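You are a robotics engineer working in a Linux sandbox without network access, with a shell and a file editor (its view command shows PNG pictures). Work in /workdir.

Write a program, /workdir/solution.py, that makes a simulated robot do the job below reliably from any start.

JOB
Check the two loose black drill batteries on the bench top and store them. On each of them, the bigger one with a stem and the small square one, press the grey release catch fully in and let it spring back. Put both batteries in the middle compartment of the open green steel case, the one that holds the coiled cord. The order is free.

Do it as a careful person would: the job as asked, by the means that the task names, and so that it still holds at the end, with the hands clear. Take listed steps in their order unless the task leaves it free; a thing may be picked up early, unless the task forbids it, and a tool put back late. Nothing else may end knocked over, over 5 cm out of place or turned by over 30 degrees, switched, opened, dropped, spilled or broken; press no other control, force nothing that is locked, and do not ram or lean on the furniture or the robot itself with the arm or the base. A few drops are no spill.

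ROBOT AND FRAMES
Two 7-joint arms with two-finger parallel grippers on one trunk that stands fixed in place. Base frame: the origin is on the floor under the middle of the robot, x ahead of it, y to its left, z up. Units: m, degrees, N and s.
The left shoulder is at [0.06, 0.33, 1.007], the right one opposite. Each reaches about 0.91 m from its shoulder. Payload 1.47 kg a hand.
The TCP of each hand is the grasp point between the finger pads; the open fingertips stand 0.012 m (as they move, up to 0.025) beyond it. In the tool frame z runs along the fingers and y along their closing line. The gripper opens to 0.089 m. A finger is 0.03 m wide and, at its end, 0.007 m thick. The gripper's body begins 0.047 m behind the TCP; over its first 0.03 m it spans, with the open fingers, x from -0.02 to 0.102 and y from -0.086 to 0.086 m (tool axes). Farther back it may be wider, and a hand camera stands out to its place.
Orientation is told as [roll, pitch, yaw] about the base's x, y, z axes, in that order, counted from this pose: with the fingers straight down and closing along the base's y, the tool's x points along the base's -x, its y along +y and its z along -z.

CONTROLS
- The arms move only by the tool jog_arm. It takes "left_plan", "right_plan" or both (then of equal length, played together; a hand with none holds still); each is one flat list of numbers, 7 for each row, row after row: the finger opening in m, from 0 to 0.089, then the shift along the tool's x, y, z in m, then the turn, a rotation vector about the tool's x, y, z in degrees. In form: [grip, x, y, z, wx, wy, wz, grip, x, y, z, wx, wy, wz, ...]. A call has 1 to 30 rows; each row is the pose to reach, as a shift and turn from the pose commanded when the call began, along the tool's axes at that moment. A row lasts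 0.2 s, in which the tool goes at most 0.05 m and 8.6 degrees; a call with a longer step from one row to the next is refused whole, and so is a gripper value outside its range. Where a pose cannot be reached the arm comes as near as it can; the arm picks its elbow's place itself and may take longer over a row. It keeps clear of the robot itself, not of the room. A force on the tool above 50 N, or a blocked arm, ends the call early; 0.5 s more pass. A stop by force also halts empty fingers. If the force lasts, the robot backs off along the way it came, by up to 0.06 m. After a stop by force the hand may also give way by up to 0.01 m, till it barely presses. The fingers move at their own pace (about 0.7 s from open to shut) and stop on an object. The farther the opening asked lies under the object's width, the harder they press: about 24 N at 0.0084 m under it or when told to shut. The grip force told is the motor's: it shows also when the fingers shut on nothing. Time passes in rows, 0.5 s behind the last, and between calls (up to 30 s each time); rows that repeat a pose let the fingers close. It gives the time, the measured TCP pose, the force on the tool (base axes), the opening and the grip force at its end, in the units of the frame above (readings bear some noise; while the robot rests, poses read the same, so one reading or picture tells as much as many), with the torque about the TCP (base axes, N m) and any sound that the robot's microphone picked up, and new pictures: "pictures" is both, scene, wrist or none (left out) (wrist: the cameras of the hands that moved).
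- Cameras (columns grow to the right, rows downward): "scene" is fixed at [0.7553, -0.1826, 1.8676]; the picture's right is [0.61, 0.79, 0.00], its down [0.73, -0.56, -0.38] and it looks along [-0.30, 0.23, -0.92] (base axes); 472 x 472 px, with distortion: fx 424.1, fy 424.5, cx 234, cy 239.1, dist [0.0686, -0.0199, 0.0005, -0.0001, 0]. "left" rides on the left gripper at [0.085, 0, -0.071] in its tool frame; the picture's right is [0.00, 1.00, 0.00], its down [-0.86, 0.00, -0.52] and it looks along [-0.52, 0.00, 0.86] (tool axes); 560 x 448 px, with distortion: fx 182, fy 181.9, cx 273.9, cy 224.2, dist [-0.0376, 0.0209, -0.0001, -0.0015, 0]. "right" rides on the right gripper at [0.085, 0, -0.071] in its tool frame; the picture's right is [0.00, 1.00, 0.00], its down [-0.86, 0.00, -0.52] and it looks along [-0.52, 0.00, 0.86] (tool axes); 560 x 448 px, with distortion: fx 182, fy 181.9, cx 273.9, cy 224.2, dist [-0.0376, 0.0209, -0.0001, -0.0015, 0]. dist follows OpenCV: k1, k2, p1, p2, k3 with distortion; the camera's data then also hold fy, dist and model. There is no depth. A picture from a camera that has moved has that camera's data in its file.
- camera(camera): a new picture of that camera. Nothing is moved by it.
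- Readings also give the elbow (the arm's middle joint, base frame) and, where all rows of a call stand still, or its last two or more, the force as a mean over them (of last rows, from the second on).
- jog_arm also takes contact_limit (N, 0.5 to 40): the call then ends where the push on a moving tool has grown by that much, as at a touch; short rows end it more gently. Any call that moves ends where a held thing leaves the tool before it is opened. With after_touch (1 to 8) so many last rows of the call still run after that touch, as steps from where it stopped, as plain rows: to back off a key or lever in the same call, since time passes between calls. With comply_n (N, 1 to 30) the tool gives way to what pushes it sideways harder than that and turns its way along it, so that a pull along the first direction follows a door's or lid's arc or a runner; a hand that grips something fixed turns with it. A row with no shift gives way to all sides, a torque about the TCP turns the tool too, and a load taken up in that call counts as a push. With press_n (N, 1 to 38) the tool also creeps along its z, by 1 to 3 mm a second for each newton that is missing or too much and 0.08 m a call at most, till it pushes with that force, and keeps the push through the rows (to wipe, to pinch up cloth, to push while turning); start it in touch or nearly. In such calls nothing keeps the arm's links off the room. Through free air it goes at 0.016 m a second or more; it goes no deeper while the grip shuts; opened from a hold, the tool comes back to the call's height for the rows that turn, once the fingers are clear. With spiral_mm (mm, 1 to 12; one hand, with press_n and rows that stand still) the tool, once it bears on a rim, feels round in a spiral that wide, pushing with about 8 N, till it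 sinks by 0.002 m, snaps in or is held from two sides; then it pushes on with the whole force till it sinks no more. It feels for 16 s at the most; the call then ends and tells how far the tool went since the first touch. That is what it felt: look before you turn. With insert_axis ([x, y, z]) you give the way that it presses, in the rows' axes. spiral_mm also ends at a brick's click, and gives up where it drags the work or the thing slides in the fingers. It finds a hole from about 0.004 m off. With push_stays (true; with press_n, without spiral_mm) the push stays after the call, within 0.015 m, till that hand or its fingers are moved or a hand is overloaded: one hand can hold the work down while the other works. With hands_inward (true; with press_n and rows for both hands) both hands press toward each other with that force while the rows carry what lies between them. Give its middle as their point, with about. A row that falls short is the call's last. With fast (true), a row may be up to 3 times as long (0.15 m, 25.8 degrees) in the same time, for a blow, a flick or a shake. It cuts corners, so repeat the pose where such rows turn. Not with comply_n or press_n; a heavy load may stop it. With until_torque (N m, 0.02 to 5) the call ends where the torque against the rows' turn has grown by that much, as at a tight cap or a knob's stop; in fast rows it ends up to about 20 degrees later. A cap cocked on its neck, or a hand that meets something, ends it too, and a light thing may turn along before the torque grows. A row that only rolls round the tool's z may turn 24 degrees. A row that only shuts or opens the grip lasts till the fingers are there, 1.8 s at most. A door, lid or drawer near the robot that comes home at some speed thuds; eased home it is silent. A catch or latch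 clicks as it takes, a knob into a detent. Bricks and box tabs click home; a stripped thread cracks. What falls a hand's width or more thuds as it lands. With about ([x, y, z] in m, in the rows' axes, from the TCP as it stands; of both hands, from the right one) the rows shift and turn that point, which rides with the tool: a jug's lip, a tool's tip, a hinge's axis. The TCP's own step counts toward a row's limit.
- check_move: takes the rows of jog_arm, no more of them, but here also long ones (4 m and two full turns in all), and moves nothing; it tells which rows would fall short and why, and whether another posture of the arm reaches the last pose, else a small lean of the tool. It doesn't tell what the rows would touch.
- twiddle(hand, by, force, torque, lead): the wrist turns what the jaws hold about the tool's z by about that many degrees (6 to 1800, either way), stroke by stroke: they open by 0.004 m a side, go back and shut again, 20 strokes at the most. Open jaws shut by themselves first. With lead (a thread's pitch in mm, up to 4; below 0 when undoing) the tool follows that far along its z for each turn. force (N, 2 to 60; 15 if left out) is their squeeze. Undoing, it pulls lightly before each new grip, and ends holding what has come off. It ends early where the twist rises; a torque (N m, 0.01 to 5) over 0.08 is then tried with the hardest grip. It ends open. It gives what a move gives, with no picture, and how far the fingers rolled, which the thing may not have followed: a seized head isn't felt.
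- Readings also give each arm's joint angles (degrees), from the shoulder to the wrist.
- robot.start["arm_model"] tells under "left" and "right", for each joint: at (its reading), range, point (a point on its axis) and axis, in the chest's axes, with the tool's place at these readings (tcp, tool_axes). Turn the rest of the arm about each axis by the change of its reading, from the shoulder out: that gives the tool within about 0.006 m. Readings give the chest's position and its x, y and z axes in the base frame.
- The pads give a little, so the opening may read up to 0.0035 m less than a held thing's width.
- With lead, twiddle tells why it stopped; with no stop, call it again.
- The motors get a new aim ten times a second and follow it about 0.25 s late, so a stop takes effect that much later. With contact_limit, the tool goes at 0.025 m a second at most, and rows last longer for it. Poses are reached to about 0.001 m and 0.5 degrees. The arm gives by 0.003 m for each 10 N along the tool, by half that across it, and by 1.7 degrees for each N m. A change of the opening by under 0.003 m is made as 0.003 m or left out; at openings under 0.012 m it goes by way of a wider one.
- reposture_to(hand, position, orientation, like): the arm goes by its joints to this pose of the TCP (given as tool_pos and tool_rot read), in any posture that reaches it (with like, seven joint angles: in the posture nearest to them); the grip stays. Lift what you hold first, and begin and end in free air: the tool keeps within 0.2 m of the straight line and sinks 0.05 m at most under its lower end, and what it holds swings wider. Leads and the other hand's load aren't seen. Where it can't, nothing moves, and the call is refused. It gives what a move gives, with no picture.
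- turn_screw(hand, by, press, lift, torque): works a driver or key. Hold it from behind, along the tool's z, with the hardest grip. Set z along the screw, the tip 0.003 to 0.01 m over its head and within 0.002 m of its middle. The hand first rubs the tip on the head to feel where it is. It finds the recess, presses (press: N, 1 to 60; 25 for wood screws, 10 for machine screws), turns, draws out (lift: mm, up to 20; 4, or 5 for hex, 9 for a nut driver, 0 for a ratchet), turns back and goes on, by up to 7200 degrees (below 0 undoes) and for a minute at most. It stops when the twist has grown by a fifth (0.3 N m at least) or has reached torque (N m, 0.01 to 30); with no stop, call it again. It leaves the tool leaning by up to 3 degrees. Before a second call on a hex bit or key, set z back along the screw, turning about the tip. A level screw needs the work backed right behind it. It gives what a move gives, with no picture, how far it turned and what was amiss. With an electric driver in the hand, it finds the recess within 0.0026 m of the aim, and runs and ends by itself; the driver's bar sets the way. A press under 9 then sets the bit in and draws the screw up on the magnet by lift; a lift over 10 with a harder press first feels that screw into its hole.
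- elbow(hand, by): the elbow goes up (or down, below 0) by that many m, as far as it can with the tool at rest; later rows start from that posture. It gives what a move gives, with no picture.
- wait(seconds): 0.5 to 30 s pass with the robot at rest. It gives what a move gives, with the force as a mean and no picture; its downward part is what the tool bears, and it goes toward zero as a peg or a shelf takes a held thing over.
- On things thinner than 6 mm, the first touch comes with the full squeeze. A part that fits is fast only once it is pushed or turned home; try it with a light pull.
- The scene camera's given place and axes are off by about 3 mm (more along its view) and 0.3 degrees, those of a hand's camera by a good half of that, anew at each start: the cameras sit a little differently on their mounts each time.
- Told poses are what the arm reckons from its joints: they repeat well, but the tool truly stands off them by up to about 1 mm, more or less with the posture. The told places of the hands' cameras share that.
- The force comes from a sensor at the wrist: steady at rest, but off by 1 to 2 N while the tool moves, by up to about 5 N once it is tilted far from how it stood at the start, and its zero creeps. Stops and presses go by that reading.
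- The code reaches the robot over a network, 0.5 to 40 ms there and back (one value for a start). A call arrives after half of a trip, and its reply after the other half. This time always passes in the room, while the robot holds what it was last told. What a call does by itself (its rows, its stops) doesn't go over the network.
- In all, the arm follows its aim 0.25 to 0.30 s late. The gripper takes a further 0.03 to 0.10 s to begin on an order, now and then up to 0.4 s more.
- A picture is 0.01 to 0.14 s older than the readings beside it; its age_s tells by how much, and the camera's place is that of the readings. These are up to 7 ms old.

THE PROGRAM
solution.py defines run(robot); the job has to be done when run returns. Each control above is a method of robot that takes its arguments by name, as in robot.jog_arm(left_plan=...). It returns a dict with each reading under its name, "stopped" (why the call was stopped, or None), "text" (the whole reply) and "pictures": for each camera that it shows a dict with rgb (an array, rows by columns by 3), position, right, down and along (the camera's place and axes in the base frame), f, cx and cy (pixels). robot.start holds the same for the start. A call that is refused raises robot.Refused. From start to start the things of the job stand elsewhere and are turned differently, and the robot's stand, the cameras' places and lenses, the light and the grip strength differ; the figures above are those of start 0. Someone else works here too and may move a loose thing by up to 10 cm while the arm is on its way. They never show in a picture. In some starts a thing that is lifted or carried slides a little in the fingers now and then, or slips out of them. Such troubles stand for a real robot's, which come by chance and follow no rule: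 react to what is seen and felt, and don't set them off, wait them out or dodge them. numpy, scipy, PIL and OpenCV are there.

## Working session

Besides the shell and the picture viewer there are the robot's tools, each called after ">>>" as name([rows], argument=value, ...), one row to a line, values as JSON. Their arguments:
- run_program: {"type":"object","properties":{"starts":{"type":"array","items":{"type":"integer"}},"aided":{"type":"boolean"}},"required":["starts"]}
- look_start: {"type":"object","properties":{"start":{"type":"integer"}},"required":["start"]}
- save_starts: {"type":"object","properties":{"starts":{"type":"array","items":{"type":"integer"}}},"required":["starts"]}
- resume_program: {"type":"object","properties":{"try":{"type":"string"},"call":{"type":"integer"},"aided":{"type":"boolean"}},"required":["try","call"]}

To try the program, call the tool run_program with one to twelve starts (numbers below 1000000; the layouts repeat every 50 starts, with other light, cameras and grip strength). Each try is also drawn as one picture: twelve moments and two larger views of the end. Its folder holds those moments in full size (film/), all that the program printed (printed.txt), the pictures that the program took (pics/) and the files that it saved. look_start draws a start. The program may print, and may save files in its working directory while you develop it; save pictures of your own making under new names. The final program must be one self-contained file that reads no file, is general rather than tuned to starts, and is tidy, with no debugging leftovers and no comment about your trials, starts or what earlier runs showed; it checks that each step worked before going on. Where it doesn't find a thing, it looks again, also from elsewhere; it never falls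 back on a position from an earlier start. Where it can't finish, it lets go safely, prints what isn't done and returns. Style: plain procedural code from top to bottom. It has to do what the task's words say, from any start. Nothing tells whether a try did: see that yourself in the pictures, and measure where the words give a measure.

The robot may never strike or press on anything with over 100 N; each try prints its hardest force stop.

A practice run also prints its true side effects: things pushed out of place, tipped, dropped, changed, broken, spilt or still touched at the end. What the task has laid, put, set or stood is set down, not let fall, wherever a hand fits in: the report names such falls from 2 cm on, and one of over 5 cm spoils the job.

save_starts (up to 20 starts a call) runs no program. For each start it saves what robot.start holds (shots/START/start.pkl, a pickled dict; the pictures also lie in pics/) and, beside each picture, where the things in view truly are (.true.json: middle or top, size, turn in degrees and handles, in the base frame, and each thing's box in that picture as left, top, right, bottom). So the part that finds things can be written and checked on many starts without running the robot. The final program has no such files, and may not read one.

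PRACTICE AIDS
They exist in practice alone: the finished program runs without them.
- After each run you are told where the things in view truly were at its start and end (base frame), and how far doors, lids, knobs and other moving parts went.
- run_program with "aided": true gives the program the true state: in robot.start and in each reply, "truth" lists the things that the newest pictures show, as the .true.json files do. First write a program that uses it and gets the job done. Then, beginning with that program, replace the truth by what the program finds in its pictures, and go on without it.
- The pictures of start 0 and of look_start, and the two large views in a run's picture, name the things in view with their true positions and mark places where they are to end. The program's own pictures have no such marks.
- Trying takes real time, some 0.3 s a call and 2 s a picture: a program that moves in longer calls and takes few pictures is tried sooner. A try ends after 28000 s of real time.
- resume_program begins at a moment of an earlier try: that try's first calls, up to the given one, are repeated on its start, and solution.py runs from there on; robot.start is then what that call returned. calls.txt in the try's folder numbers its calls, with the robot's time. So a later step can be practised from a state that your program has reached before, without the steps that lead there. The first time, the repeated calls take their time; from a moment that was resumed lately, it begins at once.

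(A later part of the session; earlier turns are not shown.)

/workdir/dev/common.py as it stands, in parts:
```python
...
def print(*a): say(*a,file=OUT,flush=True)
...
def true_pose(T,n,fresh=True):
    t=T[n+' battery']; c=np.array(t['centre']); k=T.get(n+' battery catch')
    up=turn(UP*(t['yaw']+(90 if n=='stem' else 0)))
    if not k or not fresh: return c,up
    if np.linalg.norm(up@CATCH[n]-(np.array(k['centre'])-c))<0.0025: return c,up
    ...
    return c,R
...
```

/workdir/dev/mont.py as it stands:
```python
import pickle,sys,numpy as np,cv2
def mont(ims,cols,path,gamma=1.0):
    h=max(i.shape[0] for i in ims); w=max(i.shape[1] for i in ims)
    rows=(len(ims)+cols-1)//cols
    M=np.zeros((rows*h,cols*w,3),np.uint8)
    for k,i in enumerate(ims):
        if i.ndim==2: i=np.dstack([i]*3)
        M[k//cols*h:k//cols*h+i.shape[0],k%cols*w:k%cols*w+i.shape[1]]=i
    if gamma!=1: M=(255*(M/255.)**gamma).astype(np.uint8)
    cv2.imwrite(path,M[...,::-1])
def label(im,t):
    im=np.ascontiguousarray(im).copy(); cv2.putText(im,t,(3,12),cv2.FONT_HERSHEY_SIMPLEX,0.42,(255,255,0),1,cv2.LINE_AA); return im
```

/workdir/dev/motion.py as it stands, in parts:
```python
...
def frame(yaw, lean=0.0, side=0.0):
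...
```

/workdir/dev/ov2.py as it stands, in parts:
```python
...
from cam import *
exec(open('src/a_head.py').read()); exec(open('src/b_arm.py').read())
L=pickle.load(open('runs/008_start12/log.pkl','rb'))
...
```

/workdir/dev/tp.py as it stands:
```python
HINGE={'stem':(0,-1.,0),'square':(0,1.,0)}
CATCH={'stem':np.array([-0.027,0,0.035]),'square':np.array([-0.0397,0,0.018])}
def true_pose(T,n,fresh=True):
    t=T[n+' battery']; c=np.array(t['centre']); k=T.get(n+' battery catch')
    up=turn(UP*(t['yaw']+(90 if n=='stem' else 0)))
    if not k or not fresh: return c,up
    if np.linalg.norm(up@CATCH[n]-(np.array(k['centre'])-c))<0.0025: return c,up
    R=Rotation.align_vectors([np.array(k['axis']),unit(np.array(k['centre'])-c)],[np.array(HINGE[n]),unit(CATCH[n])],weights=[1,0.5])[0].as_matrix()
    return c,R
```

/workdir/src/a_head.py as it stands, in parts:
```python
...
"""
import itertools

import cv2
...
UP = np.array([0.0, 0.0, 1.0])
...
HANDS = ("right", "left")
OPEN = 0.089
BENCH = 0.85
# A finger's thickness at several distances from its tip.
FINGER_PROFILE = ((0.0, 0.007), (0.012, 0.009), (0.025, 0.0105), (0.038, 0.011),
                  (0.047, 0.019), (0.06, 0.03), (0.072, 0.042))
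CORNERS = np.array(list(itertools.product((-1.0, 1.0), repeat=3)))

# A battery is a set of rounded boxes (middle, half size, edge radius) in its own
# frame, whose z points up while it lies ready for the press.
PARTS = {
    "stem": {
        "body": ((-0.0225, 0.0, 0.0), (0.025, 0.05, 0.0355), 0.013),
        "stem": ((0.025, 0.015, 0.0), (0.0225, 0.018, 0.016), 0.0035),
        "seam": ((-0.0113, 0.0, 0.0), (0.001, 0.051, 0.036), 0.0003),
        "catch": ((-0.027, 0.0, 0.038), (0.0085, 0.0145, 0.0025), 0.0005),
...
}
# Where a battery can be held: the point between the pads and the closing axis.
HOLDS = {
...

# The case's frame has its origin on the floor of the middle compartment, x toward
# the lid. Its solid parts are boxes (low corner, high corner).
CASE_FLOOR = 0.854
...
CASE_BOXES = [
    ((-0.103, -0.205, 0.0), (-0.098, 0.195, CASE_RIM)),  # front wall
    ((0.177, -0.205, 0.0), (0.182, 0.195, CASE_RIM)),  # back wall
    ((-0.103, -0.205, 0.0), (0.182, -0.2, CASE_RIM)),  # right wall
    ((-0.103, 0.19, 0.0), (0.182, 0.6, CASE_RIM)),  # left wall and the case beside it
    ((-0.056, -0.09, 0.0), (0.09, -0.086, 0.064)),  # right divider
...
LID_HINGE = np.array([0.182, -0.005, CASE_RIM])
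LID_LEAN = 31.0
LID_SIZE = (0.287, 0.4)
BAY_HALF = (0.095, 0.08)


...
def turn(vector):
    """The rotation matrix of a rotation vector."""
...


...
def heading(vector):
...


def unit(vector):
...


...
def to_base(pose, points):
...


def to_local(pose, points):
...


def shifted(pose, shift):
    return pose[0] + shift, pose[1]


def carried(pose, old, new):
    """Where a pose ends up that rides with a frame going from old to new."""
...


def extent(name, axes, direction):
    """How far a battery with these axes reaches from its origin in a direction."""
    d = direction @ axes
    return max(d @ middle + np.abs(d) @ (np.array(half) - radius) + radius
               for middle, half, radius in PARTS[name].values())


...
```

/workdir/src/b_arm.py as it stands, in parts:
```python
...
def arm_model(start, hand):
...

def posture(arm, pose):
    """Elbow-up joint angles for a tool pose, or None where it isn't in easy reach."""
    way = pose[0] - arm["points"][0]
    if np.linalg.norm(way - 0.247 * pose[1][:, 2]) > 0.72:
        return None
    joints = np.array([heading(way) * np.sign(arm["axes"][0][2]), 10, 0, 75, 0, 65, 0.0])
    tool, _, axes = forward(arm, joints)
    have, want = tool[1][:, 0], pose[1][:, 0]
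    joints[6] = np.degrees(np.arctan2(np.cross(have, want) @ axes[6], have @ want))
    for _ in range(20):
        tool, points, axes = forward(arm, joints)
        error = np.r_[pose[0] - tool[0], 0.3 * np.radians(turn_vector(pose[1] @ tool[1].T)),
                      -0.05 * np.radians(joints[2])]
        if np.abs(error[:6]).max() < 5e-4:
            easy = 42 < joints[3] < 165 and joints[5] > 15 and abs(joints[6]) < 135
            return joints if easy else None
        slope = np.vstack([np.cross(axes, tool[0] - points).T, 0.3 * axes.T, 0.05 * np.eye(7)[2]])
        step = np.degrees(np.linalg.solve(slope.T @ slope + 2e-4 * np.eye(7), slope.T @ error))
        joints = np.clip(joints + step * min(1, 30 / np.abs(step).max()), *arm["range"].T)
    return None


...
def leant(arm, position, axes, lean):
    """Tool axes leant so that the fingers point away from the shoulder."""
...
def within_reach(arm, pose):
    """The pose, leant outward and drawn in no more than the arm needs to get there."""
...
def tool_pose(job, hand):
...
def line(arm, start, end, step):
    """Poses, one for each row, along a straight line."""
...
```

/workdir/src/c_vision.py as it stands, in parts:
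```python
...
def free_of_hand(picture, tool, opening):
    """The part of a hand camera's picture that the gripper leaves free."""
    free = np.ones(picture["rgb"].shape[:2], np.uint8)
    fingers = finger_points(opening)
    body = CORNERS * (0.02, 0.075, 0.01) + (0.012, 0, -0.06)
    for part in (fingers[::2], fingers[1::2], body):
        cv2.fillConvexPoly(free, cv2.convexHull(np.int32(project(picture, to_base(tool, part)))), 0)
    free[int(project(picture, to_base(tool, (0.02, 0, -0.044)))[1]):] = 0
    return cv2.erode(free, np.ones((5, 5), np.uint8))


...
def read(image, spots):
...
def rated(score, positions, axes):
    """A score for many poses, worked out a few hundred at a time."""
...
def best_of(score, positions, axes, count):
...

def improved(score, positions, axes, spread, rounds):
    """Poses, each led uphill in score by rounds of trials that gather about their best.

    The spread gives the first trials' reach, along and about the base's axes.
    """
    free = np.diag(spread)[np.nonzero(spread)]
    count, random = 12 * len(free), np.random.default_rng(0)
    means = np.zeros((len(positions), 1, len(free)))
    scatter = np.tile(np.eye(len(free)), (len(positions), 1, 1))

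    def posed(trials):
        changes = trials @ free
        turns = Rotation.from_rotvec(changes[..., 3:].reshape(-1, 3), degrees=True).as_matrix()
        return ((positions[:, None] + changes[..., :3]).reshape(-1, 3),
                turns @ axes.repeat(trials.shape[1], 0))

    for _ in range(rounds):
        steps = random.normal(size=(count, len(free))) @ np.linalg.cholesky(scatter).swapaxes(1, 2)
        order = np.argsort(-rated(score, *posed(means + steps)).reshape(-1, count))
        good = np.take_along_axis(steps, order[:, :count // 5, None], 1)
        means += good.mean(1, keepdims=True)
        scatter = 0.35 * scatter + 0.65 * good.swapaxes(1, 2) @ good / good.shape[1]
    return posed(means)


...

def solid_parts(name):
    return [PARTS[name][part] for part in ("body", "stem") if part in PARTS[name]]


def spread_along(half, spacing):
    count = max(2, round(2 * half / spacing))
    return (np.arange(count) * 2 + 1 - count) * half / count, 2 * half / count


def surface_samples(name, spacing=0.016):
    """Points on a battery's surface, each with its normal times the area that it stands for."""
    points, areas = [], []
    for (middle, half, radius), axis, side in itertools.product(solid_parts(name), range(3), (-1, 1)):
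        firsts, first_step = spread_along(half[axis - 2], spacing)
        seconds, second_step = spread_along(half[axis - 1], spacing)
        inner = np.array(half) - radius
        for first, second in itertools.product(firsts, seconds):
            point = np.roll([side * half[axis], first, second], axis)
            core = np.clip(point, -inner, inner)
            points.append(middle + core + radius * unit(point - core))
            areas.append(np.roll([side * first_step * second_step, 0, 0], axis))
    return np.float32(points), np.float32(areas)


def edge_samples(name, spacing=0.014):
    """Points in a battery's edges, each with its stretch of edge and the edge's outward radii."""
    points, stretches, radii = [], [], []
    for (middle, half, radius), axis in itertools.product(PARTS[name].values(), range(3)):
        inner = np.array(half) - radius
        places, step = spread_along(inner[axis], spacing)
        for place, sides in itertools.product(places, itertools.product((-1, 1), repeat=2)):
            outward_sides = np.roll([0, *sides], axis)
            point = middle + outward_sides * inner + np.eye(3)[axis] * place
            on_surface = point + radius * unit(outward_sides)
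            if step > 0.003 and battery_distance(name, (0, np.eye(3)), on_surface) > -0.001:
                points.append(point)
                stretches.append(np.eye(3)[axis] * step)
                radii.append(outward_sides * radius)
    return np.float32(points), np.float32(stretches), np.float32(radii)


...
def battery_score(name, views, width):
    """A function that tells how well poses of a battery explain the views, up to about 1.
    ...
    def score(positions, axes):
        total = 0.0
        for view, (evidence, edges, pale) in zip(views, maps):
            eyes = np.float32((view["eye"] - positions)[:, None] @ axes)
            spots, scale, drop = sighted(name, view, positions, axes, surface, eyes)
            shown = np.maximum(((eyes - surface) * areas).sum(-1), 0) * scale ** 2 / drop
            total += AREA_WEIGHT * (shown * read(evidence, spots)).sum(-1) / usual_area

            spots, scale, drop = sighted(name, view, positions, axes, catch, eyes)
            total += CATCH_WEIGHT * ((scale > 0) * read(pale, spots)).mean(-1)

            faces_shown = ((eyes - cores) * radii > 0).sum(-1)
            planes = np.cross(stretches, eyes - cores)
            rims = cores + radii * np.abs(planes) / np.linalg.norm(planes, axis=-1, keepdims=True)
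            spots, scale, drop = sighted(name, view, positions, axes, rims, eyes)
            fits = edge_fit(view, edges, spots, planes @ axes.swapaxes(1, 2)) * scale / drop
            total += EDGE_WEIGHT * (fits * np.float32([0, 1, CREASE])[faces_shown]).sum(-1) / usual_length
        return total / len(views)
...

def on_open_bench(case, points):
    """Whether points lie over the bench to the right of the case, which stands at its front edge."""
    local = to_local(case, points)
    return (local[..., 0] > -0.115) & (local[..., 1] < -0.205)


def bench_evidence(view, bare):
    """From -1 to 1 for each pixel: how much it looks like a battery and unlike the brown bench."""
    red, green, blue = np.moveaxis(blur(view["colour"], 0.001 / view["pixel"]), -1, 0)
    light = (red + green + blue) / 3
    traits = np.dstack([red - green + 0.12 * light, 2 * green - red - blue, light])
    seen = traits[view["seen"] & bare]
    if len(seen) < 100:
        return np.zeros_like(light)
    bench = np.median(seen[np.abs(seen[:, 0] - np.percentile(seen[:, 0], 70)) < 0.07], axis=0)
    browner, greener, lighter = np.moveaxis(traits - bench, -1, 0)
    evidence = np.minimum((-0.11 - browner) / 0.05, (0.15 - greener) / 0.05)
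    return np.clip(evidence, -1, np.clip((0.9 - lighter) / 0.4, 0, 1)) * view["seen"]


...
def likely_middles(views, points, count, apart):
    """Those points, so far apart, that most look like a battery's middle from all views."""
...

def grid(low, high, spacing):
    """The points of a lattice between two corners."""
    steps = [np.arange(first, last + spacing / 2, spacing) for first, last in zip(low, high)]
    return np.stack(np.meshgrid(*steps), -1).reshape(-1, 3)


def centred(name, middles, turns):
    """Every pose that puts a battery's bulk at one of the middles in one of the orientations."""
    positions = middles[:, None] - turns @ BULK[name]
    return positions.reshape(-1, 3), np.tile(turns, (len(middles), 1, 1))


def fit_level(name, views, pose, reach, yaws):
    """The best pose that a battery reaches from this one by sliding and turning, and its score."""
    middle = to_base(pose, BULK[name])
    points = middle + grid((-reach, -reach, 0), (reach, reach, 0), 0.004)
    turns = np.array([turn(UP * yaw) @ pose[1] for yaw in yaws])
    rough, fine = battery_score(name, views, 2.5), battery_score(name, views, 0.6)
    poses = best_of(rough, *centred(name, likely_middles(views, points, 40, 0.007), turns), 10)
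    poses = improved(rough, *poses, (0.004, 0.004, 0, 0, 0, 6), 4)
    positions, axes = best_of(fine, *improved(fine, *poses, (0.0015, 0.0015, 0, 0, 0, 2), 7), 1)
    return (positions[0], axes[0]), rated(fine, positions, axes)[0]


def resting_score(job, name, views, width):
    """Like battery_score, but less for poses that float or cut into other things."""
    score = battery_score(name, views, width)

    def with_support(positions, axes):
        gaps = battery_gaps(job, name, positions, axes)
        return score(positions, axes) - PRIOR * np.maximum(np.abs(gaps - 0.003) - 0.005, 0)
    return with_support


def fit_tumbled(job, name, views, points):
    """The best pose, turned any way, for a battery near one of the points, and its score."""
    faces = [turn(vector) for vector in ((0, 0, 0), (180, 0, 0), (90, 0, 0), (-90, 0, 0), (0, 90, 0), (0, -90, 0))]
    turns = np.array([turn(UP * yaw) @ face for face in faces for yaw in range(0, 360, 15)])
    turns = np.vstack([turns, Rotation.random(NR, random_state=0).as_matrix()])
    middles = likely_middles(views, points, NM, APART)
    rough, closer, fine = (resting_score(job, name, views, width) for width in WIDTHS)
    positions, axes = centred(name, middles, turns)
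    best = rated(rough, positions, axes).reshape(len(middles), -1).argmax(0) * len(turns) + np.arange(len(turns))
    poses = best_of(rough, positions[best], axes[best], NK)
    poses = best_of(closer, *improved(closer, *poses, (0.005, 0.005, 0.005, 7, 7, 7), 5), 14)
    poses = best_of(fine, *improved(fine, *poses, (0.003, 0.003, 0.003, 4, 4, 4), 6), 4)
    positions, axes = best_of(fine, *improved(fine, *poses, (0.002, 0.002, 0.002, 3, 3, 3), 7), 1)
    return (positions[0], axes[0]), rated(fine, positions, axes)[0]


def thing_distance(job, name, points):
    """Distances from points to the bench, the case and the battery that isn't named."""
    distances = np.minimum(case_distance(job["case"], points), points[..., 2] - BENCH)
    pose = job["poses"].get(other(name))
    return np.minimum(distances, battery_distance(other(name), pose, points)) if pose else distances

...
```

```bash
cd /workdir && python - <<'E'
s=open('src/a_head.py').read()
s=s.replace("import itertools\n","import functools\nimport itertools\n")
a=s.index('# Where a battery can be held'); b=s.index("# The case's frame has")
s=s[:a]+'''# The middle of each battery's bulk, and the radius of the balls that fill it.
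BULK = {"stem": np.array([-0.017, 0.002, 0.0]), "square": np.zeros(3)}
CORE_RADIUS = 0.011

'''+s[b:]
s=s.replace('''BAY_HALF = (0.095, 0.08)
''','''BAY_HALF = np.array([0.098, 0.086])
# Where each battery lies best in the middle compartment: off the plug's end of the cord.
HOMES = {"stem": (-0.038, -0.0125), "square": (0.028, 0.036)}

# The least scores at which the case and a battery count as found in pictures.
CASE_FOUND = 0.4
BATTERY_FOUND = 0.48
# Where a hand's camera stands for a look at the bench, into the case (in its frame)
# and at a battery on the bench (from its middle).
SURVEY_EYES = {"right": [(0.45, -0.36, 1.32), (0.5, -0.18, 1.3), (0.52, -0.52, 1.3)],
               "left": [(0.45, 0.33, 1.32), (0.48, 0.15, 1.32), (0.55, 0.28, 1.3)]}
CASE_EYES = [(-0.02, 0.04, 0.28), (0.07, -0.09, 0.28), (-0.03, -0.18, 0.28), (-0.13, -0.06, 0.28)]
BATTERY_EYES = [(-0.07, 0.05, 0.22), (-0.02, -0.08, 0.22), (0.0, 0.0, 0.2)]
''')
a=s.index('def extent(')
s=s[:a]+'''def grid(low, high, spacing):
    """The points of a lattice that fills a box, no more than this far apart."""
    steps = [np.linspace(first, last, 1 + int(np.ceil((last - first) / spacing - 1e-6)))
             for first, last in zip(low, high)]
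    return np.stack(np.meshgrid(*steps), -1).reshape(-1, 3)


def box_distance(points, middle, half, radius=0.0):
    """Signed distances from points to a rounded box."""
    x, y, z = (np.abs(points[..., i] - middle[i]) - (half[i] - radius) for i in range(3))
    outside = np.sqrt(sum(np.maximum(each, 0) ** 2 for each in (x, y, z)))
    return outside + np.minimum(np.maximum(np.maximum(x, y), z), 0) - radius


# ---------------------------------------------------------------- shapes

def other(name):
    return "stem" if name == "square" else "square"


def solid_parts(name):
    return [PARTS[name][part] for part in ("body", "stem") if part in PARTS[name]]


@functools.lru_cache
def core_points(name):
    """The middles of balls that together fill a battery."""
    return np.float32(np.vstack([
        middle + grid(CORE_RADIUS - np.array(half), np.array(half) - CORE_RADIUS, 0.018)
        for middle, half, _ in solid_parts(name)]))


def extent(name, axes, direction):
    """How far a battery with these axes reaches from its origin in a direction."""
    d = direction @ axes
    return max(d @ middle + np.abs(d) @ (np.array(half) - radius) + radius
               for middle, half, radius in PARTS[name].values())


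def lying(name, spot, axes, floor=BENCH):
    """The pose of a battery that touches a level floor."""
    return np.r_[spot[:2], floor + extent(name, axes, -UP)], axes


def battery_distance(name, pose, points):
    local = to_local(pose, points)
    return np.min([box_distance(local, *part) for part in PARTS[name].values()], axis=0)


def case_distance(case, points):
    local = to_local(case, points)
    distances = [box_distance(local, np.add(low, high) / 2, np.subtract(high, low) / 2)
                 for low, high in CASE_BOXES]
    on_lid = to_local((LID_HINGE, turn([0, LID_LEAN, 0])), local)
    distances.append(box_distance(on_lid, (0, 0, LID_SIZE[0] / 2),
                                  (0.012, LID_SIZE[1] / 2, LID_SIZE[0] / 2)))
    return np.min(distances, axis=0)


def thing_distance(job, name, points):
    """Distances from points to the bench, the case and the battery that isn't named."""
    distances = np.minimum(case_distance(job["case"], points), points[..., 2] - BENCH)
    pose = job["poses"].get(other(name))
    return np.minimum(distances, battery_distance(other(name), pose, points)) if pose else distances


def placed_cores(name, positions, axes):
    return positions[..., None, :] + core_points(name) @ axes.swapaxes(-1, -2)


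def battery_gaps(job, name, positions, axes):
    """For poses of a battery, its gap to other things; below 0 where it cuts into them."""
    return thing_distance(job, name, placed_cores(name, positions, axes)).min(-1) - CORE_RADIUS


def bay_margins(job, name, positions, axes):
    """For poses of a battery, how far it keeps inside the middle compartment's sides."""
    local = to_local(job["case"], placed_cores(name, positions, axes))
    return (BAY_HALF - np.abs(local[..., :2])).min((-1, -2)) - CORE_RADIUS


def in_bay(job, name):
    """Whether a battery was last seen lying in the middle compartment, down at its floor."""
    pose = job["poses"].get(name)
    return bool(pose and bay_margins(job, name, *pose) > -0.012
                and pose[0][2] - extent(name, pose[1], -UP) < CASE_FLOOR + 0.024)


def on_open_bench(case, points):
    """Whether points lie over the bench to the right of the case, which stands at its front edge."""
    local = to_local(case, points)
    return (local[..., 0] > -0.115) & (local[..., 1] < -0.205)


def tip_length(opening):
    """How far the fingertips stand beyond the TCP: they swing on links."""
    return np.sqrt(0.0547 ** 2 - (opening / 2 - 0.0095) ** 2) - 0.030


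@functools.lru_cache
def finger_points(opening):
    """Points in the two fingers by turns, up to their knuckles, in the tool frame."""
    return np.array([(x, side * (opening / 2 + out), tip_length(opening) - back)
                     for back, thickness in FINGER_PROFILE
                     for out in np.linspace(0, thickness, 2 + int(thickness / 0.008))
                     for x in np.linspace(-0.014, 0.014, 5) for side in (-1, 1)])


@functools.lru_cache
def hand_points(opening):
    """Points in the fingers, the gripper's body, its camera and the wrist, in the tool frame."""
    return np.vstack([finger_points(opening),
                      grid((-0.02, -0.04, -0.047), (0.02, 0.04, -0.047), 0.01),
                      grid((0.06, -0.025, -0.05), (0.102, 0.025, -0.05), 0.01),
                      grid((0.102, -0.025, -0.1), (0.102, 0.025, -0.075), 0.025),
                      grid((-0.06, -0.06, -0.28), (0.06, 0.06, -0.1), 0.06)])


'''
open('src/a_head.py','w').write(s)

s=open('src/c_vision.py').read()
def cut(s,a,b): 
    i=s.index(a); j=s.index(b,i); return s[:i]+s[j:]
s=cut(s,'def solid_parts','def spread_along')
s=cut(s,'def on_open_bench','def bench_evidence')
s=cut(s,'def fit_flat','def likely_spots') if 'def fit_flat' in s else s
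s=cut(s,'def grid(','def centred')
s=s.replace('def surface_samples','@functools.lru_cache\ndef surface_samples').replace('def edge_samples','@functools.lru_cache\ndef edge_samples')
s=s.replace('AREA_WEIGHT *','0.5 *').replace('EDGE_WEIGHT *','0.5 *').replace('CATCH_WEIGHT *','0.05 *').replace('CREASE]','0.4]')
a=s.index('def resting_score')
s=s[:a]+'''def resting_score(job, name, views, width):
    """Like battery_score, but less for poses that float or cut into other things."""
    score = battery_score(name, views, width)

    def with_support(positions, axes):
        gaps = battery_gaps(job, name, positions, axes)
        return score(positions, axes) - 10 * np.maximum(np.abs(gaps - 0.003) - 0.005, 0)
    return with_support


def fit_freely(job, name, views, positions, axes):
    """The best pose that a battery reaches from any of these by small changes, and its score."""
    rough, fine = resting_score(job, name, views, 2.0), resting_score(job, name, views, 0.8)
    poses = best_of(rough, *improved(rough, positions, axes, (0.005, 0.005, 0.005, 7, 7, 7), 5), 14)
    poses = best_of(fine, *improved(fine, *poses, (0.003, 0.003, 0.003, 4, 4, 4), 6), 4)
    return winner(fine, *improved(fine, *poses, (0.002, 0.002, 0.002, 3, 3, 3), 7))


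def fit_tumbled(job, name, views, points):
    """The best pose, turned any way, for a battery near one of the points, and its score."""
    level = [turn(UP * yaw) @ axes for axes in CUBE_TURNS for yaw in range(0, 90, 15)]
    turns = np.vstack([level, Rotation.random(300, 0).as_matrix()])
    middles = likely_middles(views, points[thing_distance(job, name, points) > 0.015], 45, 0.012)
    positions, axes = centred(name, middles, turns)
    score = resting_score(job, name, views, 3.5)
    best_middles = rated(score, positions, axes).reshape(len(middles), -1).argmax(0)
    best = best_middles * len(turns) + np.arange(len(turns))
    return fit_freely(job, name, views, *best_of(score, positions[best], axes[best], 50))


'''
s=s.replace('''def improved(score''','''def winner(score, positions, axes):
    """The best of the poses, and its score."""
    scores = rated(score, positions, axes)
    return (positions[scores.argmax()], axes[scores.argmax()]), scores.max()


def improved(score''')
import re
s,n=re.subn(r'''    positions, axes = best_of\(fine, \*(improved\(.*\)), 1\)
    return \(positions\[0\], axes\[0\]\), rated\(fine, positions, axes\)\[0\]''',r'    return winner(fine, *\1)',s); print(n)
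s=s.replace('''    for part in (fingers[::2], fingers[1::2], body):''','''    for part in (fingers[::2], fingers[1::2], body):''')
s=s.replace("Rotation.random(300, 0)","Rotation.random(300, random_state=0)")
open('src/c_vision.py','w').write(s)
s=open('src/a_head.py').read()
s=s.replace('''CORNERS = np.array(list(itertools.product((-1.0, 1.0), repeat=3)))
''','''CORNERS = np.array(list(itertools.product((-1.0, 1.0), repeat=3)))
CUBE_TURNS = Rotation.create_group("O").as_matrix().round()
''')
open('src/a_head.py','w').write(s)
E
cat > src/d_plan.py <<'E'
# ---------------------------------------------------------------- planning

def drawn_back(tool, distance):
    """A tool pose moved as nearly straight up as the things between its fingers allow."""
    across = tool[1][:, 1]
    return shifted(tool, unit(UP - across * across[2]) * distance)


def strain(job, hand, name, tool, opening, run_up):
    """The cost of bringing a hand down to a pose: more where it is tight or has failed before."""
    arm, poses = job["arms"][hand], [drawn_back(tool, share * run_up) for share in (0, 0.4, 1)]
    if not all(near_enough(arm, pose) for pose in poses):
        return np.inf
    points = np.vstack([to_base(pose, hand_points(opening)) for pose in poses])
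    gap = thing_distance(job, name, points).min()
    if gap < 0.002 or any(posture(arm, pose) is None for pose in poses[::2]):
        return np.inf
    failures = sum(np.linalg.norm(tool[0] - position) < 0.012 and abs(tool[1][:, 1] @ axes[:, 1]) > 0.9
                   for position, axes in job["failures"])
    return max(0.008 - gap, 0) / 0.002 + 3 * failures


def closing_along(direction):
    """The two sets of tool axes that close along a direction with the fingers most nearly down."""
    down = unit(direction * direction[2] - UP)
    return [np.c_[np.cross(across, down), across, down] for across in (direction, -direction)]


def cheapest_press(job, name, options, opening):
    """The plan for the least costly of the options (cost, hand, tool pose), if any will do."""
    plan = {"cost": np.inf}
    for cost, hand, tool in sorted(options, key=lambda option: option[0]):
        if cost < plan["cost"]:
            cost += strain(job, hand, name, tool, opening, RUN_UP)
        if cost < plan["cost"]:
            plan = {"cost": cost, "name": name, "hand": hand, "tool": tool}
    return plan if "tool" in plan else None


def plan_poke(job):
    """A plan with the tool pose at which the shut fingertips just touch the stem battery's catch."""
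    battery = job["poses"]["stem"]
    if battery[1][2, 2] < 0.98:
        return None
    middle, half, _ = PARTS["stem"]["catch"]
    spot = to_base(battery, np.add(middle, (-0.002, 0, half[2])))
    options = []
    for hand, lean, upright in itertools.product(HANDS, range(0, 46, 5), closing_along(battery[1][:, 0])):
        axes = leant(job["arms"][hand], spot, upright, lean)
        lowest = np.clip(-axes[2, :2] / 0.08, -1, 1) * (0.012, 0.005)
        options.append((lean / 10, hand, (spot - axes @ (*lowest, tip_length(0.0)), axes)))
    return cheapest_press(job, "stem", options, 0.0)


def plan_squeeze(job):
    """A plan with the tool pose at which the open fingers span the square battery and its catch."""
    battery = job["poses"]["square"]
    if abs(battery[1][2, 0]) > 0.15:
        return None
    spot = to_base(battery, (-0.0025, 0, 0.01))
    spot[2] = max(to_base(battery, PARTS["square"]["catch"][0])[2] - 0.011, BENCH + 0.005)
    options = []
    for hand, lean, upright in itertools.product(HANDS, range(-30, 31, 10), closing_along(battery[1][:, 0])):
        axes = upright @ turn([0, lean, 0])
        options.append((abs(lean) / 10, hand, (spot - axes[:, 2] * tip_length(OPEN), axes)))
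    return cheapest_press(job, "square", options, OPEN)


def holds(name, battery):
    """Places to pinch a battery: (cost, point between the fingertips, closing direction, width)."""
    bottom = battery[0][2] - extent(name, battery[1], -UP)
    for (middle, half, _), axis in itertools.product(solid_parts(name), range(3)):
        across = battery[1][:, axis]
        if half[axis] > 0.038 or abs(across[2]) > 0.65:
            continue
        up = unit(UP - across * across[2])
        for depth, aside in itertools.product((0.035, 0.028, 0.021), (0, 0.011, -0.011, 0.022, -0.022, 0.03, -0.03)):
            tip = (to_base(battery, middle) + np.cross(across, up) * aside
                   + up * (np.abs(up @ battery[1]) @ half - depth))
            pad = tip + up * 0.008
            if tip[2] > bottom + 0.017 and box_distance(to_local(battery, pad), middle, half) < -0.01:
                lever = np.linalg.norm((pad - to_base(battery, BULK[name]))[:2])
                yield lever / 0.01 + (0.035 - depth) / 0.005 + 3 * abs(across[2]), tip, across, 2 * half[axis]


def grasps(name, battery):
    """Tool poses for taking a battery, the cheapest first: (cost, tool pose, width)."""
    found = []
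    for (cost, tip, across, width), lean in itertools.product(holds(name, battery), range(-40, 41, 10)):
        for upright in closing_along(across):
            axes = upright @ turn([0, lean, 0])
            tool = tip - axes[:, 2] * tip_length(width), axes
            points = np.vstack([to_base(drawn_back(tool, back), hand_points(width + 0.01)) for back in (0, 0.012)])
            if battery_distance(name, battery, points).min() > 0.0035:
                for skew in (0, 8, -8, 16, -16):
                    axes = tool[1] @ turn([skew, 0, 0])
                    found.append((cost + (lean / 20) ** 2 + abs(skew) / 2,
                                  (tip - axes[:, 2] * tip_length(width), axes), width))
    return sorted(found, key=lambda grasp: grasp[0])


def resting_turns(name, axes):
    """The four square-set orientations in which a battery rests on its lowest broad face."""
    turns = [each for each in CUBE_TURNS if name == "square" or each[2, 0] > -1]
    up = max(turns, key=lambda each: each[2] @ axes[2])[2]
    return [each for each in turns if each[2] @ up > 0]


def home(job, name, axes):
    return lying(name, to_base(job["case"], (*HOMES[name], 0)), job["case"][1] @ axes, CASE_FLOOR + 0.006)


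def bay_places(job, name):
    """Poses in the middle compartment for a battery, the cheapest first: (cost, pose).

    They keep near its home, and off the other battery's while that isn't taken.
    """
    shifts = grid((-0.12, -0.12, 0), (0.12, 0.12, 0), 0.008) @ job["case"][1].T
    places = []
    for axes in resting_turns(name, job["poses"][name][1]):
        position, turned = home(job, name, axes)
        positions = position + shifts
        gaps = np.minimum(battery_gaps(job, name, positions, turned), bay_margins(job, name, positions, turned))
        costs = np.linalg.norm(shifts, axis=1) / 0.02 + np.maximum(0.009 - gaps, 0) / 0.002
        if not in_bay(job, other(name)):
            kept_free = home(job, other(name), turn(UP * 90))
            overlap = CORE_RADIUS - battery_distance(other(name), kept_free, placed_cores(name, positions, turned))
            costs += np.maximum(overlap.max(-1) + 0.006, 0) / 0.003
        costs += axes[1, 0] < (1 if name == "stem" else 0) and abs(axes[1, 0]) < (2 if name == "stem" else 1)
        costs[gaps < 0.003] = np.inf
        places += [(costs[i], (positions[i], turned)) for i in np.argsort(costs)[:8] if costs[i] < np.inf]
    return sorted(places, key=lambda place: place[0])


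def cheapest_carry(job, name, places, limit):
    """The plan of least cost under a limit for carrying a battery to one of the places, if any."""
    battery, plan = job["poses"][name], {"cost": limit}
    for (cost, tool, width), hand in itertools.product(grasps(name, battery) if places else (), HANDS):
        if cost + places[0][0] >= plan["cost"]:
            break
        arm = job["arms"][hand]
        if not near_enough(arm, tool) or not any(near_enough(arm, carried(tool, battery, place)) for _, place in places):
            continue
        cost, opening = min((cost + extra + strain(job, hand, name, tool, opening, RUN_UP), opening)
                            for extra, opening in ((0, min(width + 0.022, OPEN)), (2, width + 0.011)))
        for total, place in places:
            total += cost
            if total < plan["cost"]:
                total += strain(job, hand, name, carried(tool, battery, place), width + 0.008, 0.1)
            if total < plan["cost"]:
                plan = {"cost": total, "name": name, "hand": hand, "tool": tool, "width": width,
                        "opening": opening, "place": place}
    return plan if "tool" in plan else None


def bench_places(job, name):
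    """Free poses on the bench beside the case, the nearest to the left arm first: (cost, pose)."""
    axes = resting_turns(name, job["poses"][name][1])[0]
    places = []
    for x, y, yaw in itertools.product((-0.03, 0.02), (-0.31, -0.35, -0.4, -0.46), range(0, 360, 45)):
        position, turned = place = lying(name, to_base(job["case"], (x, y, 0)), turn(UP * yaw) @ axes)
        if (battery_gaps(job, name, position + UP * 0.025, turned) > 0.024
                and np.linalg.norm(position - job["poses"][name][0]) > 0.03):
            places.append(((x - y - 0.28) / 0.03, place))
    return sorted(places, key=lambda place: place[0])


def plan_carry(job, name):
    """A plan for carrying a battery into the case, or first to a handier place on the bench."""
    in_case = bay_places(job, name)
    direct = cheapest_carry(job, name, in_case, 25)
    if direct and direct["cost"] < 10:
        return direct
    handy = ((cost, place) for cost, place in bench_places(job, name)
             if cheapest_carry({**job, "poses": {**job["poses"], name: place}}, name, in_case, in_case[0][0] + 5))
    handy = list(itertools.islice(handy, 6)) if in_case else []
    return cheapest_carry(job, name, handy, direct["cost"] - 6 if direct else 25) or direct


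def carry_path(job, plan, there):
    """Tool poses from here to above there, as low as a safe gap to the things below allows."""
    arm, here = job["arms"][plan["hand"]], tool_pose(job, plan["hand"])
    stations = [here, there]
    outer, inner = sorted(stations, key=lambda pose: to_local(job["case"], pose[0])[1])
    start, end = to_local(job["case"], [outer[0], inner[0]])
    if start[1] < -0.33 and end[1] > -0.2:
        stations.insert(1, (to_base(job["case"], (max(end[0], 0.0), -0.31, start[2])), inner[1]))
    poses = [here] + [pose for first, last in zip(stations, stations[1:]) for pose in line(arm, first, last, 0.035)]
    load = to_local(plan["tool"], to_base(job["poses"][plan["name"]], core_points(plan["name"])))
    heights = []
    for pose in poses:
        cores, hand = to_base(pose, load), to_base(pose, hand_points(plan["width"]))
        lifts = np.arange(0.0, 0.25, 0.005)[:, None, None] * UP
        gaps = np.minimum(thing_distance(job, plan["name"], cores + lifts).min(-1) - CORE_RADIUS - 0.04,
                          thing_distance(job, plan["name"], hand + lifts).min(-1) - 0.02)
        heights.append(pose[0][2] + lifts[np.argmax(np.minimum(gaps, 0)), 0, 2])
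    heights = [max(heights[max(0, i - 1):i + 2]) for i in range(len(heights))]
    return [within_reach(arm, (np.r_[position[:2], height], axes))
            for (position, axes), height in zip(poses, heights)]


E
python - <<'E'
s=open('/workdir/src/b_arm.py').read()
s=s.replace('''def posture(arm, pose):
    """Elbow-up joint angles for a tool pose, or None where it isn't in easy reach."""
    way = pose[0] - arm["points"][0]
    if np.linalg.norm(way - 0.247 * pose[1][:, 2]) > 0.72:
        return None
''','''def near_enough(arm, pose):
    """Whether the wrist's middle stays near enough to the shoulder for a bent elbow."""
    return np.linalg.norm(pose[0] - 0.247 * pose[1][:, 2] - arm["points"][0]) < 0.72


def posture(arm, pose):
    """Elbow-up joint angles for a tool pose, or None where it isn't in easy reach."""
    if not near_enough(arm, pose):
        return None
    way = pose[0] - arm["points"][0]
''')
open('/workdir/src/b_arm.py','w').write(s)
s=open('/workdir/src/a_head.py').read()
s=s.replace("OPEN = 0.089\n","OPEN = 0.089\nRUN_UP = 0.06\n")
open('/workdir/src/a_head.py','w').write(s)
E
cat > dev/tplan.py <<'E'
import os; os.environ['OMP_NUM_THREADS']=os.environ['OPENBLAS_NUM_THREADS']='1'
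exec(open('dev/lib.py').read()); exec(open('src/d_plan.py').read())
import json, multiprocessing as mp
def start_job(n):
    st=pickle.load(open(f'shots/{n}/start.pkl','rb')); T={}
    for f in glob.glob(f'shots/{n}/pics/*.true.json'):
        j=json.load(open(f)); j=j if isinstance(j,list) else next(v for v in j.values() if isinstance(v,list))
        T.update({x['name']:x for x in j})
    t=T['steel case middle bay']
    return dict(arms={h:arm_model(st,h) for h in HANDS},case=(np.array(t['top']),turn(UP*(t['yaw']+90))),poses={m:true_pose(T,m,False) for m in PARTS},failures=[])
def tell(job,p):
    if not p: return 'NONE'
    lean=lambda t:round(np.degrees(np.arccos(-t[1][2,2])))
    s=f"{p['hand'][0]} c{p['cost']:.1f} l{lean(p['tool'])}"
    if 'place' in p:
        l=to_local(job['case'],p['place'][0]); s+=f" w{p['width']*1000:.0f}/{p['opening']*1000:.0f} ->({l[0]*1000:.0f},{l[1]*1000:.0f},{heading(p['place'][1][:,0]):.0f})"
    return s
def one(n):
    job=start_job(n); out=[n,tell(job,plan_poke(job)),'|',tell(job,plan_squeeze(job))]; t=time.time()
    for name in PARTS:
        for k in range(2):
            p=plan_carry(job,name); out+=['|',name[:2],tell(job,p)]
            if not p: break
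            job['poses'][name]=p['place']
            if in_bay(job,name): break
    return out+[f'{time.time()-t:.0f}s']
if __name__=='__main__':
    for o in mp.Pool(2).imap(one,range(35)): print(*o,flush=True)
E
timeout 560 python dev/tplan.py
```

```text
3
0 r c1.5 l15 | r c0.0 l0 | st r c4.7 l30 w50/72 ->(-30,-310,-90) | st l c3.5 l20 w50/72 ->(-38,-13,90) | sq r c1.4 l0 w56/78 ->(-30,-310,-90) | sq l c1.7 l0 w56/78 ->(28,36,90) 3s
1 r c0.0 l0 | r c0.0 l0 | st r c2.5 l0 w50/72 ->(-38,-13,90) | sq r c2.0 l10 w56/78 ->(28,36,90) 0s
2 r c0.5 l5 | r c0.0 l0 | st r c8.3 l21 w50/72 ->(-38,-13,90) | sq l c1.7 l0 w56/78 ->(28,36,90) 1s
3 r c0.0 l0 | r c2.5 l10 | st r c2.5 l0 w50/72 ->(-38,-12,90) | sq r c1.7 l0 w56/78 ->(28,36,-90) 0s
4 r c0.0 l0 | r c0.0 l0 | st r c8.3 l21 w50/72 ->(-38,-13,90) | sq l c1.7 l0 w56/78 ->(28,36,90) 1s
5 r c0.0 l0 | r c0.0 l0 | st r c3.5 l10 w50/72 ->(-38,-13,90) | sq l c2.0 l10 w56/78 ->(28,36,90) 0s
6 r c1.5 l15 | r c0.0 l0 | st r c4.7 l30 w50/72 ->(-30,-310,-90) | st l c3.5 l20 w50/72 ->(-38,-13,90) | sq r c1.4 l0 w56/78 ->(-30,-310,180) | sq l c1.7 l0 w56/78 ->(28,36,90) 4s
7 r c0.0 l0 | r c0.0 l0 | st r c2.5 l0 w50/72 ->(-38,-13,90) | sq r c2.0 l10 w56/78 ->(28,36,-90) 0s
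8 r c0.0 l0 | r c0.0 l0 | st r c2.5 l0 w50/72 ->(-38,-13,90) | sq l c2.0 l10 w56/78 ->(28,36,90) 0s
9 r c0.0 l0 | r c0.0 l0 | st r c2.5 l0 w50/72 ->(-38,-13,90) | sq r c2.0 l10 w56/78 ->(28,36,-90) 0s
10 r c0.0 l0 | r c0.0 l0 | st r c2.5 l0 w50/72 ->(-38,-13,90) | sq r c2.0 l10 w56/78 ->(28,36,90) 0s
11 r c0.0 l0 | r c0.0 l0 | st r c2.5 l0 w50/72 ->(-38,-12,90) | sq r c1.7 l0 w56/78 ->(28,36,-90) 0s
12 r c0.0 l0 | r c0.0 l0 | st r c2.5 l0 w50/72 ->(-38,-13,90) | sq r c2.7 l20 w56/78 ->(28,36,90) 0s
13 r c0.0 l0 | r c0.0 l0 | st r c3.5 l10 w50/72 ->(-38,-13,90) | sq r c5.4 l20 w56/78 ->(28,36,-90) 1s
14 r c0.0 l0 | r c0.0 l0 | st r c2.5 l0 w50/72 ->(-38,-13,90) | sq l c4.5 l0 w56/78 ->(28,36,90) 1s
15 r c0.0 l0 | r c0.0 l0 | st r c2.5 l0 w50/72 ->(-38,-12,90) | sq r c1.7 l0 w56/78 ->(28,36,-90) 0s
16 r c0.0 l0 | r c0.0 l0 | st r c2.5 l0 w50/72 ->(-38,-13,90) | sq r c2.7 l20 w56/78 ->(28,36,-90) 0s
17 r c0.0 l0 | r c0.0 l0 | st r c2.5 l0 w50/72 ->(-38,-13,90) | sq r c2.7 l20 w56/78 ->(28,36,90) 0s
18 r c0.0 l0 | r c0.0 l0 | st r c2.5 l0 w50/72 ->(-38,-13,90) | sq l c1.7 l0 w56/78 ->(28,36,90) 0s
19 r c0.0 l0 | r c0.0 l0 | st r c2.5 l0 w50/72 ->(-38,-13,90) | sq l c1.7 l0 w56/78 ->(28,36,90) 0s
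20 r c0.5 l5 | r c0.0 l0 | st r c8.3 l21 w50/72 ->(-38,-13,90) | sq l c2.0 l10 w56/78 ->(28,36,90) 1s
21 r c0.5 l5 | r c0.0 l0 | st r c8.3 l21 w50/72 ->(-38,-13,90) | sq l c1.7 l0 w56/78 ->(28,36,90) 1s
22 r c0.0 l0 | r c0.0 l0 | st r c2.5 l0 w50/72 ->(-38,-13,90) | sq l c2.0 l10 w56/78 ->(28,36,90) 0s
23 r c0.5 l5 | r c0.0 l0 | st r c8.3 l21 w50/72 ->(-38,-13,90) | sq l c4.8 l30 w56/78 ->(28,36,90) 1s
24 r c0.0 l0 | r c0.0 l0 | st r c8.3 l21 w50/72 ->(-38,-13,90) | sq l c2.7 l20 w56/78 ->(28,36,90) 1s
25 r c0.0 l0 | r c0.0 l0 | st r c8.3 l21 w50/72 ->(-38,-13,90) | sq l c6.7 l21 w56/78 ->(28,36,90) 1s
26 r c0.0 l0 | r c0.0 l0 | st r c2.5 l0 w50/72 ->(-38,-13,90) | sq r c2.7 l20 w56/78 ->(28,36,-90) 0s
27 r c0.0 l0 | r c0.0 l0 | st r c2.5 l0 w50/72 ->(-38,-13,90) | sq r c2.0 l10 w56/78 ->(28,36,-90) 0s
28 r c0.0 l0 | r c0.0 l0 | st r c2.5 l0 w50/72 ->(-38,-13,90) | sq l c1.7 l0 w56/78 ->(28,36,90) 0s
29 r c1.5 l15 | r c0.0 l0 | st r c4.7 l30 w50/72 ->(-30,-310,-90) | st l c3.5 l20 w50/72 ->(-38,-13,90) | sq l c2.0 l10 w56/78 ->(28,36,90) 3s
30 r c0.0 l0 | r c0.0 l0 | st r c2.5 l0 w50/72 ->(-38,-13,90) | sq r c2.7 l20 w56/78 ->(28,36,-90) 0s
31 r c0.0 l0 | r c0.0 l0 | st r c2.5 l0 w50/72 ->(-38,-13,90) | sq r c2.0 l10 w56/78 ->(28,36,-90) 0s
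32 r c0.0 l0 | r c0.0 l0 | st r c2.5 l0 w50/72 ->(-38,-13,90) | sq r c2.7 l20 w56/78 ->(28,36,90) 0s
33 r c0.0 l0 | r c0.0 l0 | st r c3.5 l10 w50/72 ->(-38,-13,90) | sq r c5.4 l20 w56/78 ->(28,36,-90) 1s
34 r c0.0 l0 | r c0.0 l0 | st r c2.5 l0 w50/72 ->(-38,-13,90) | sq r c2.7 l20 w56/78 ->(28,36,-90) 0s
```

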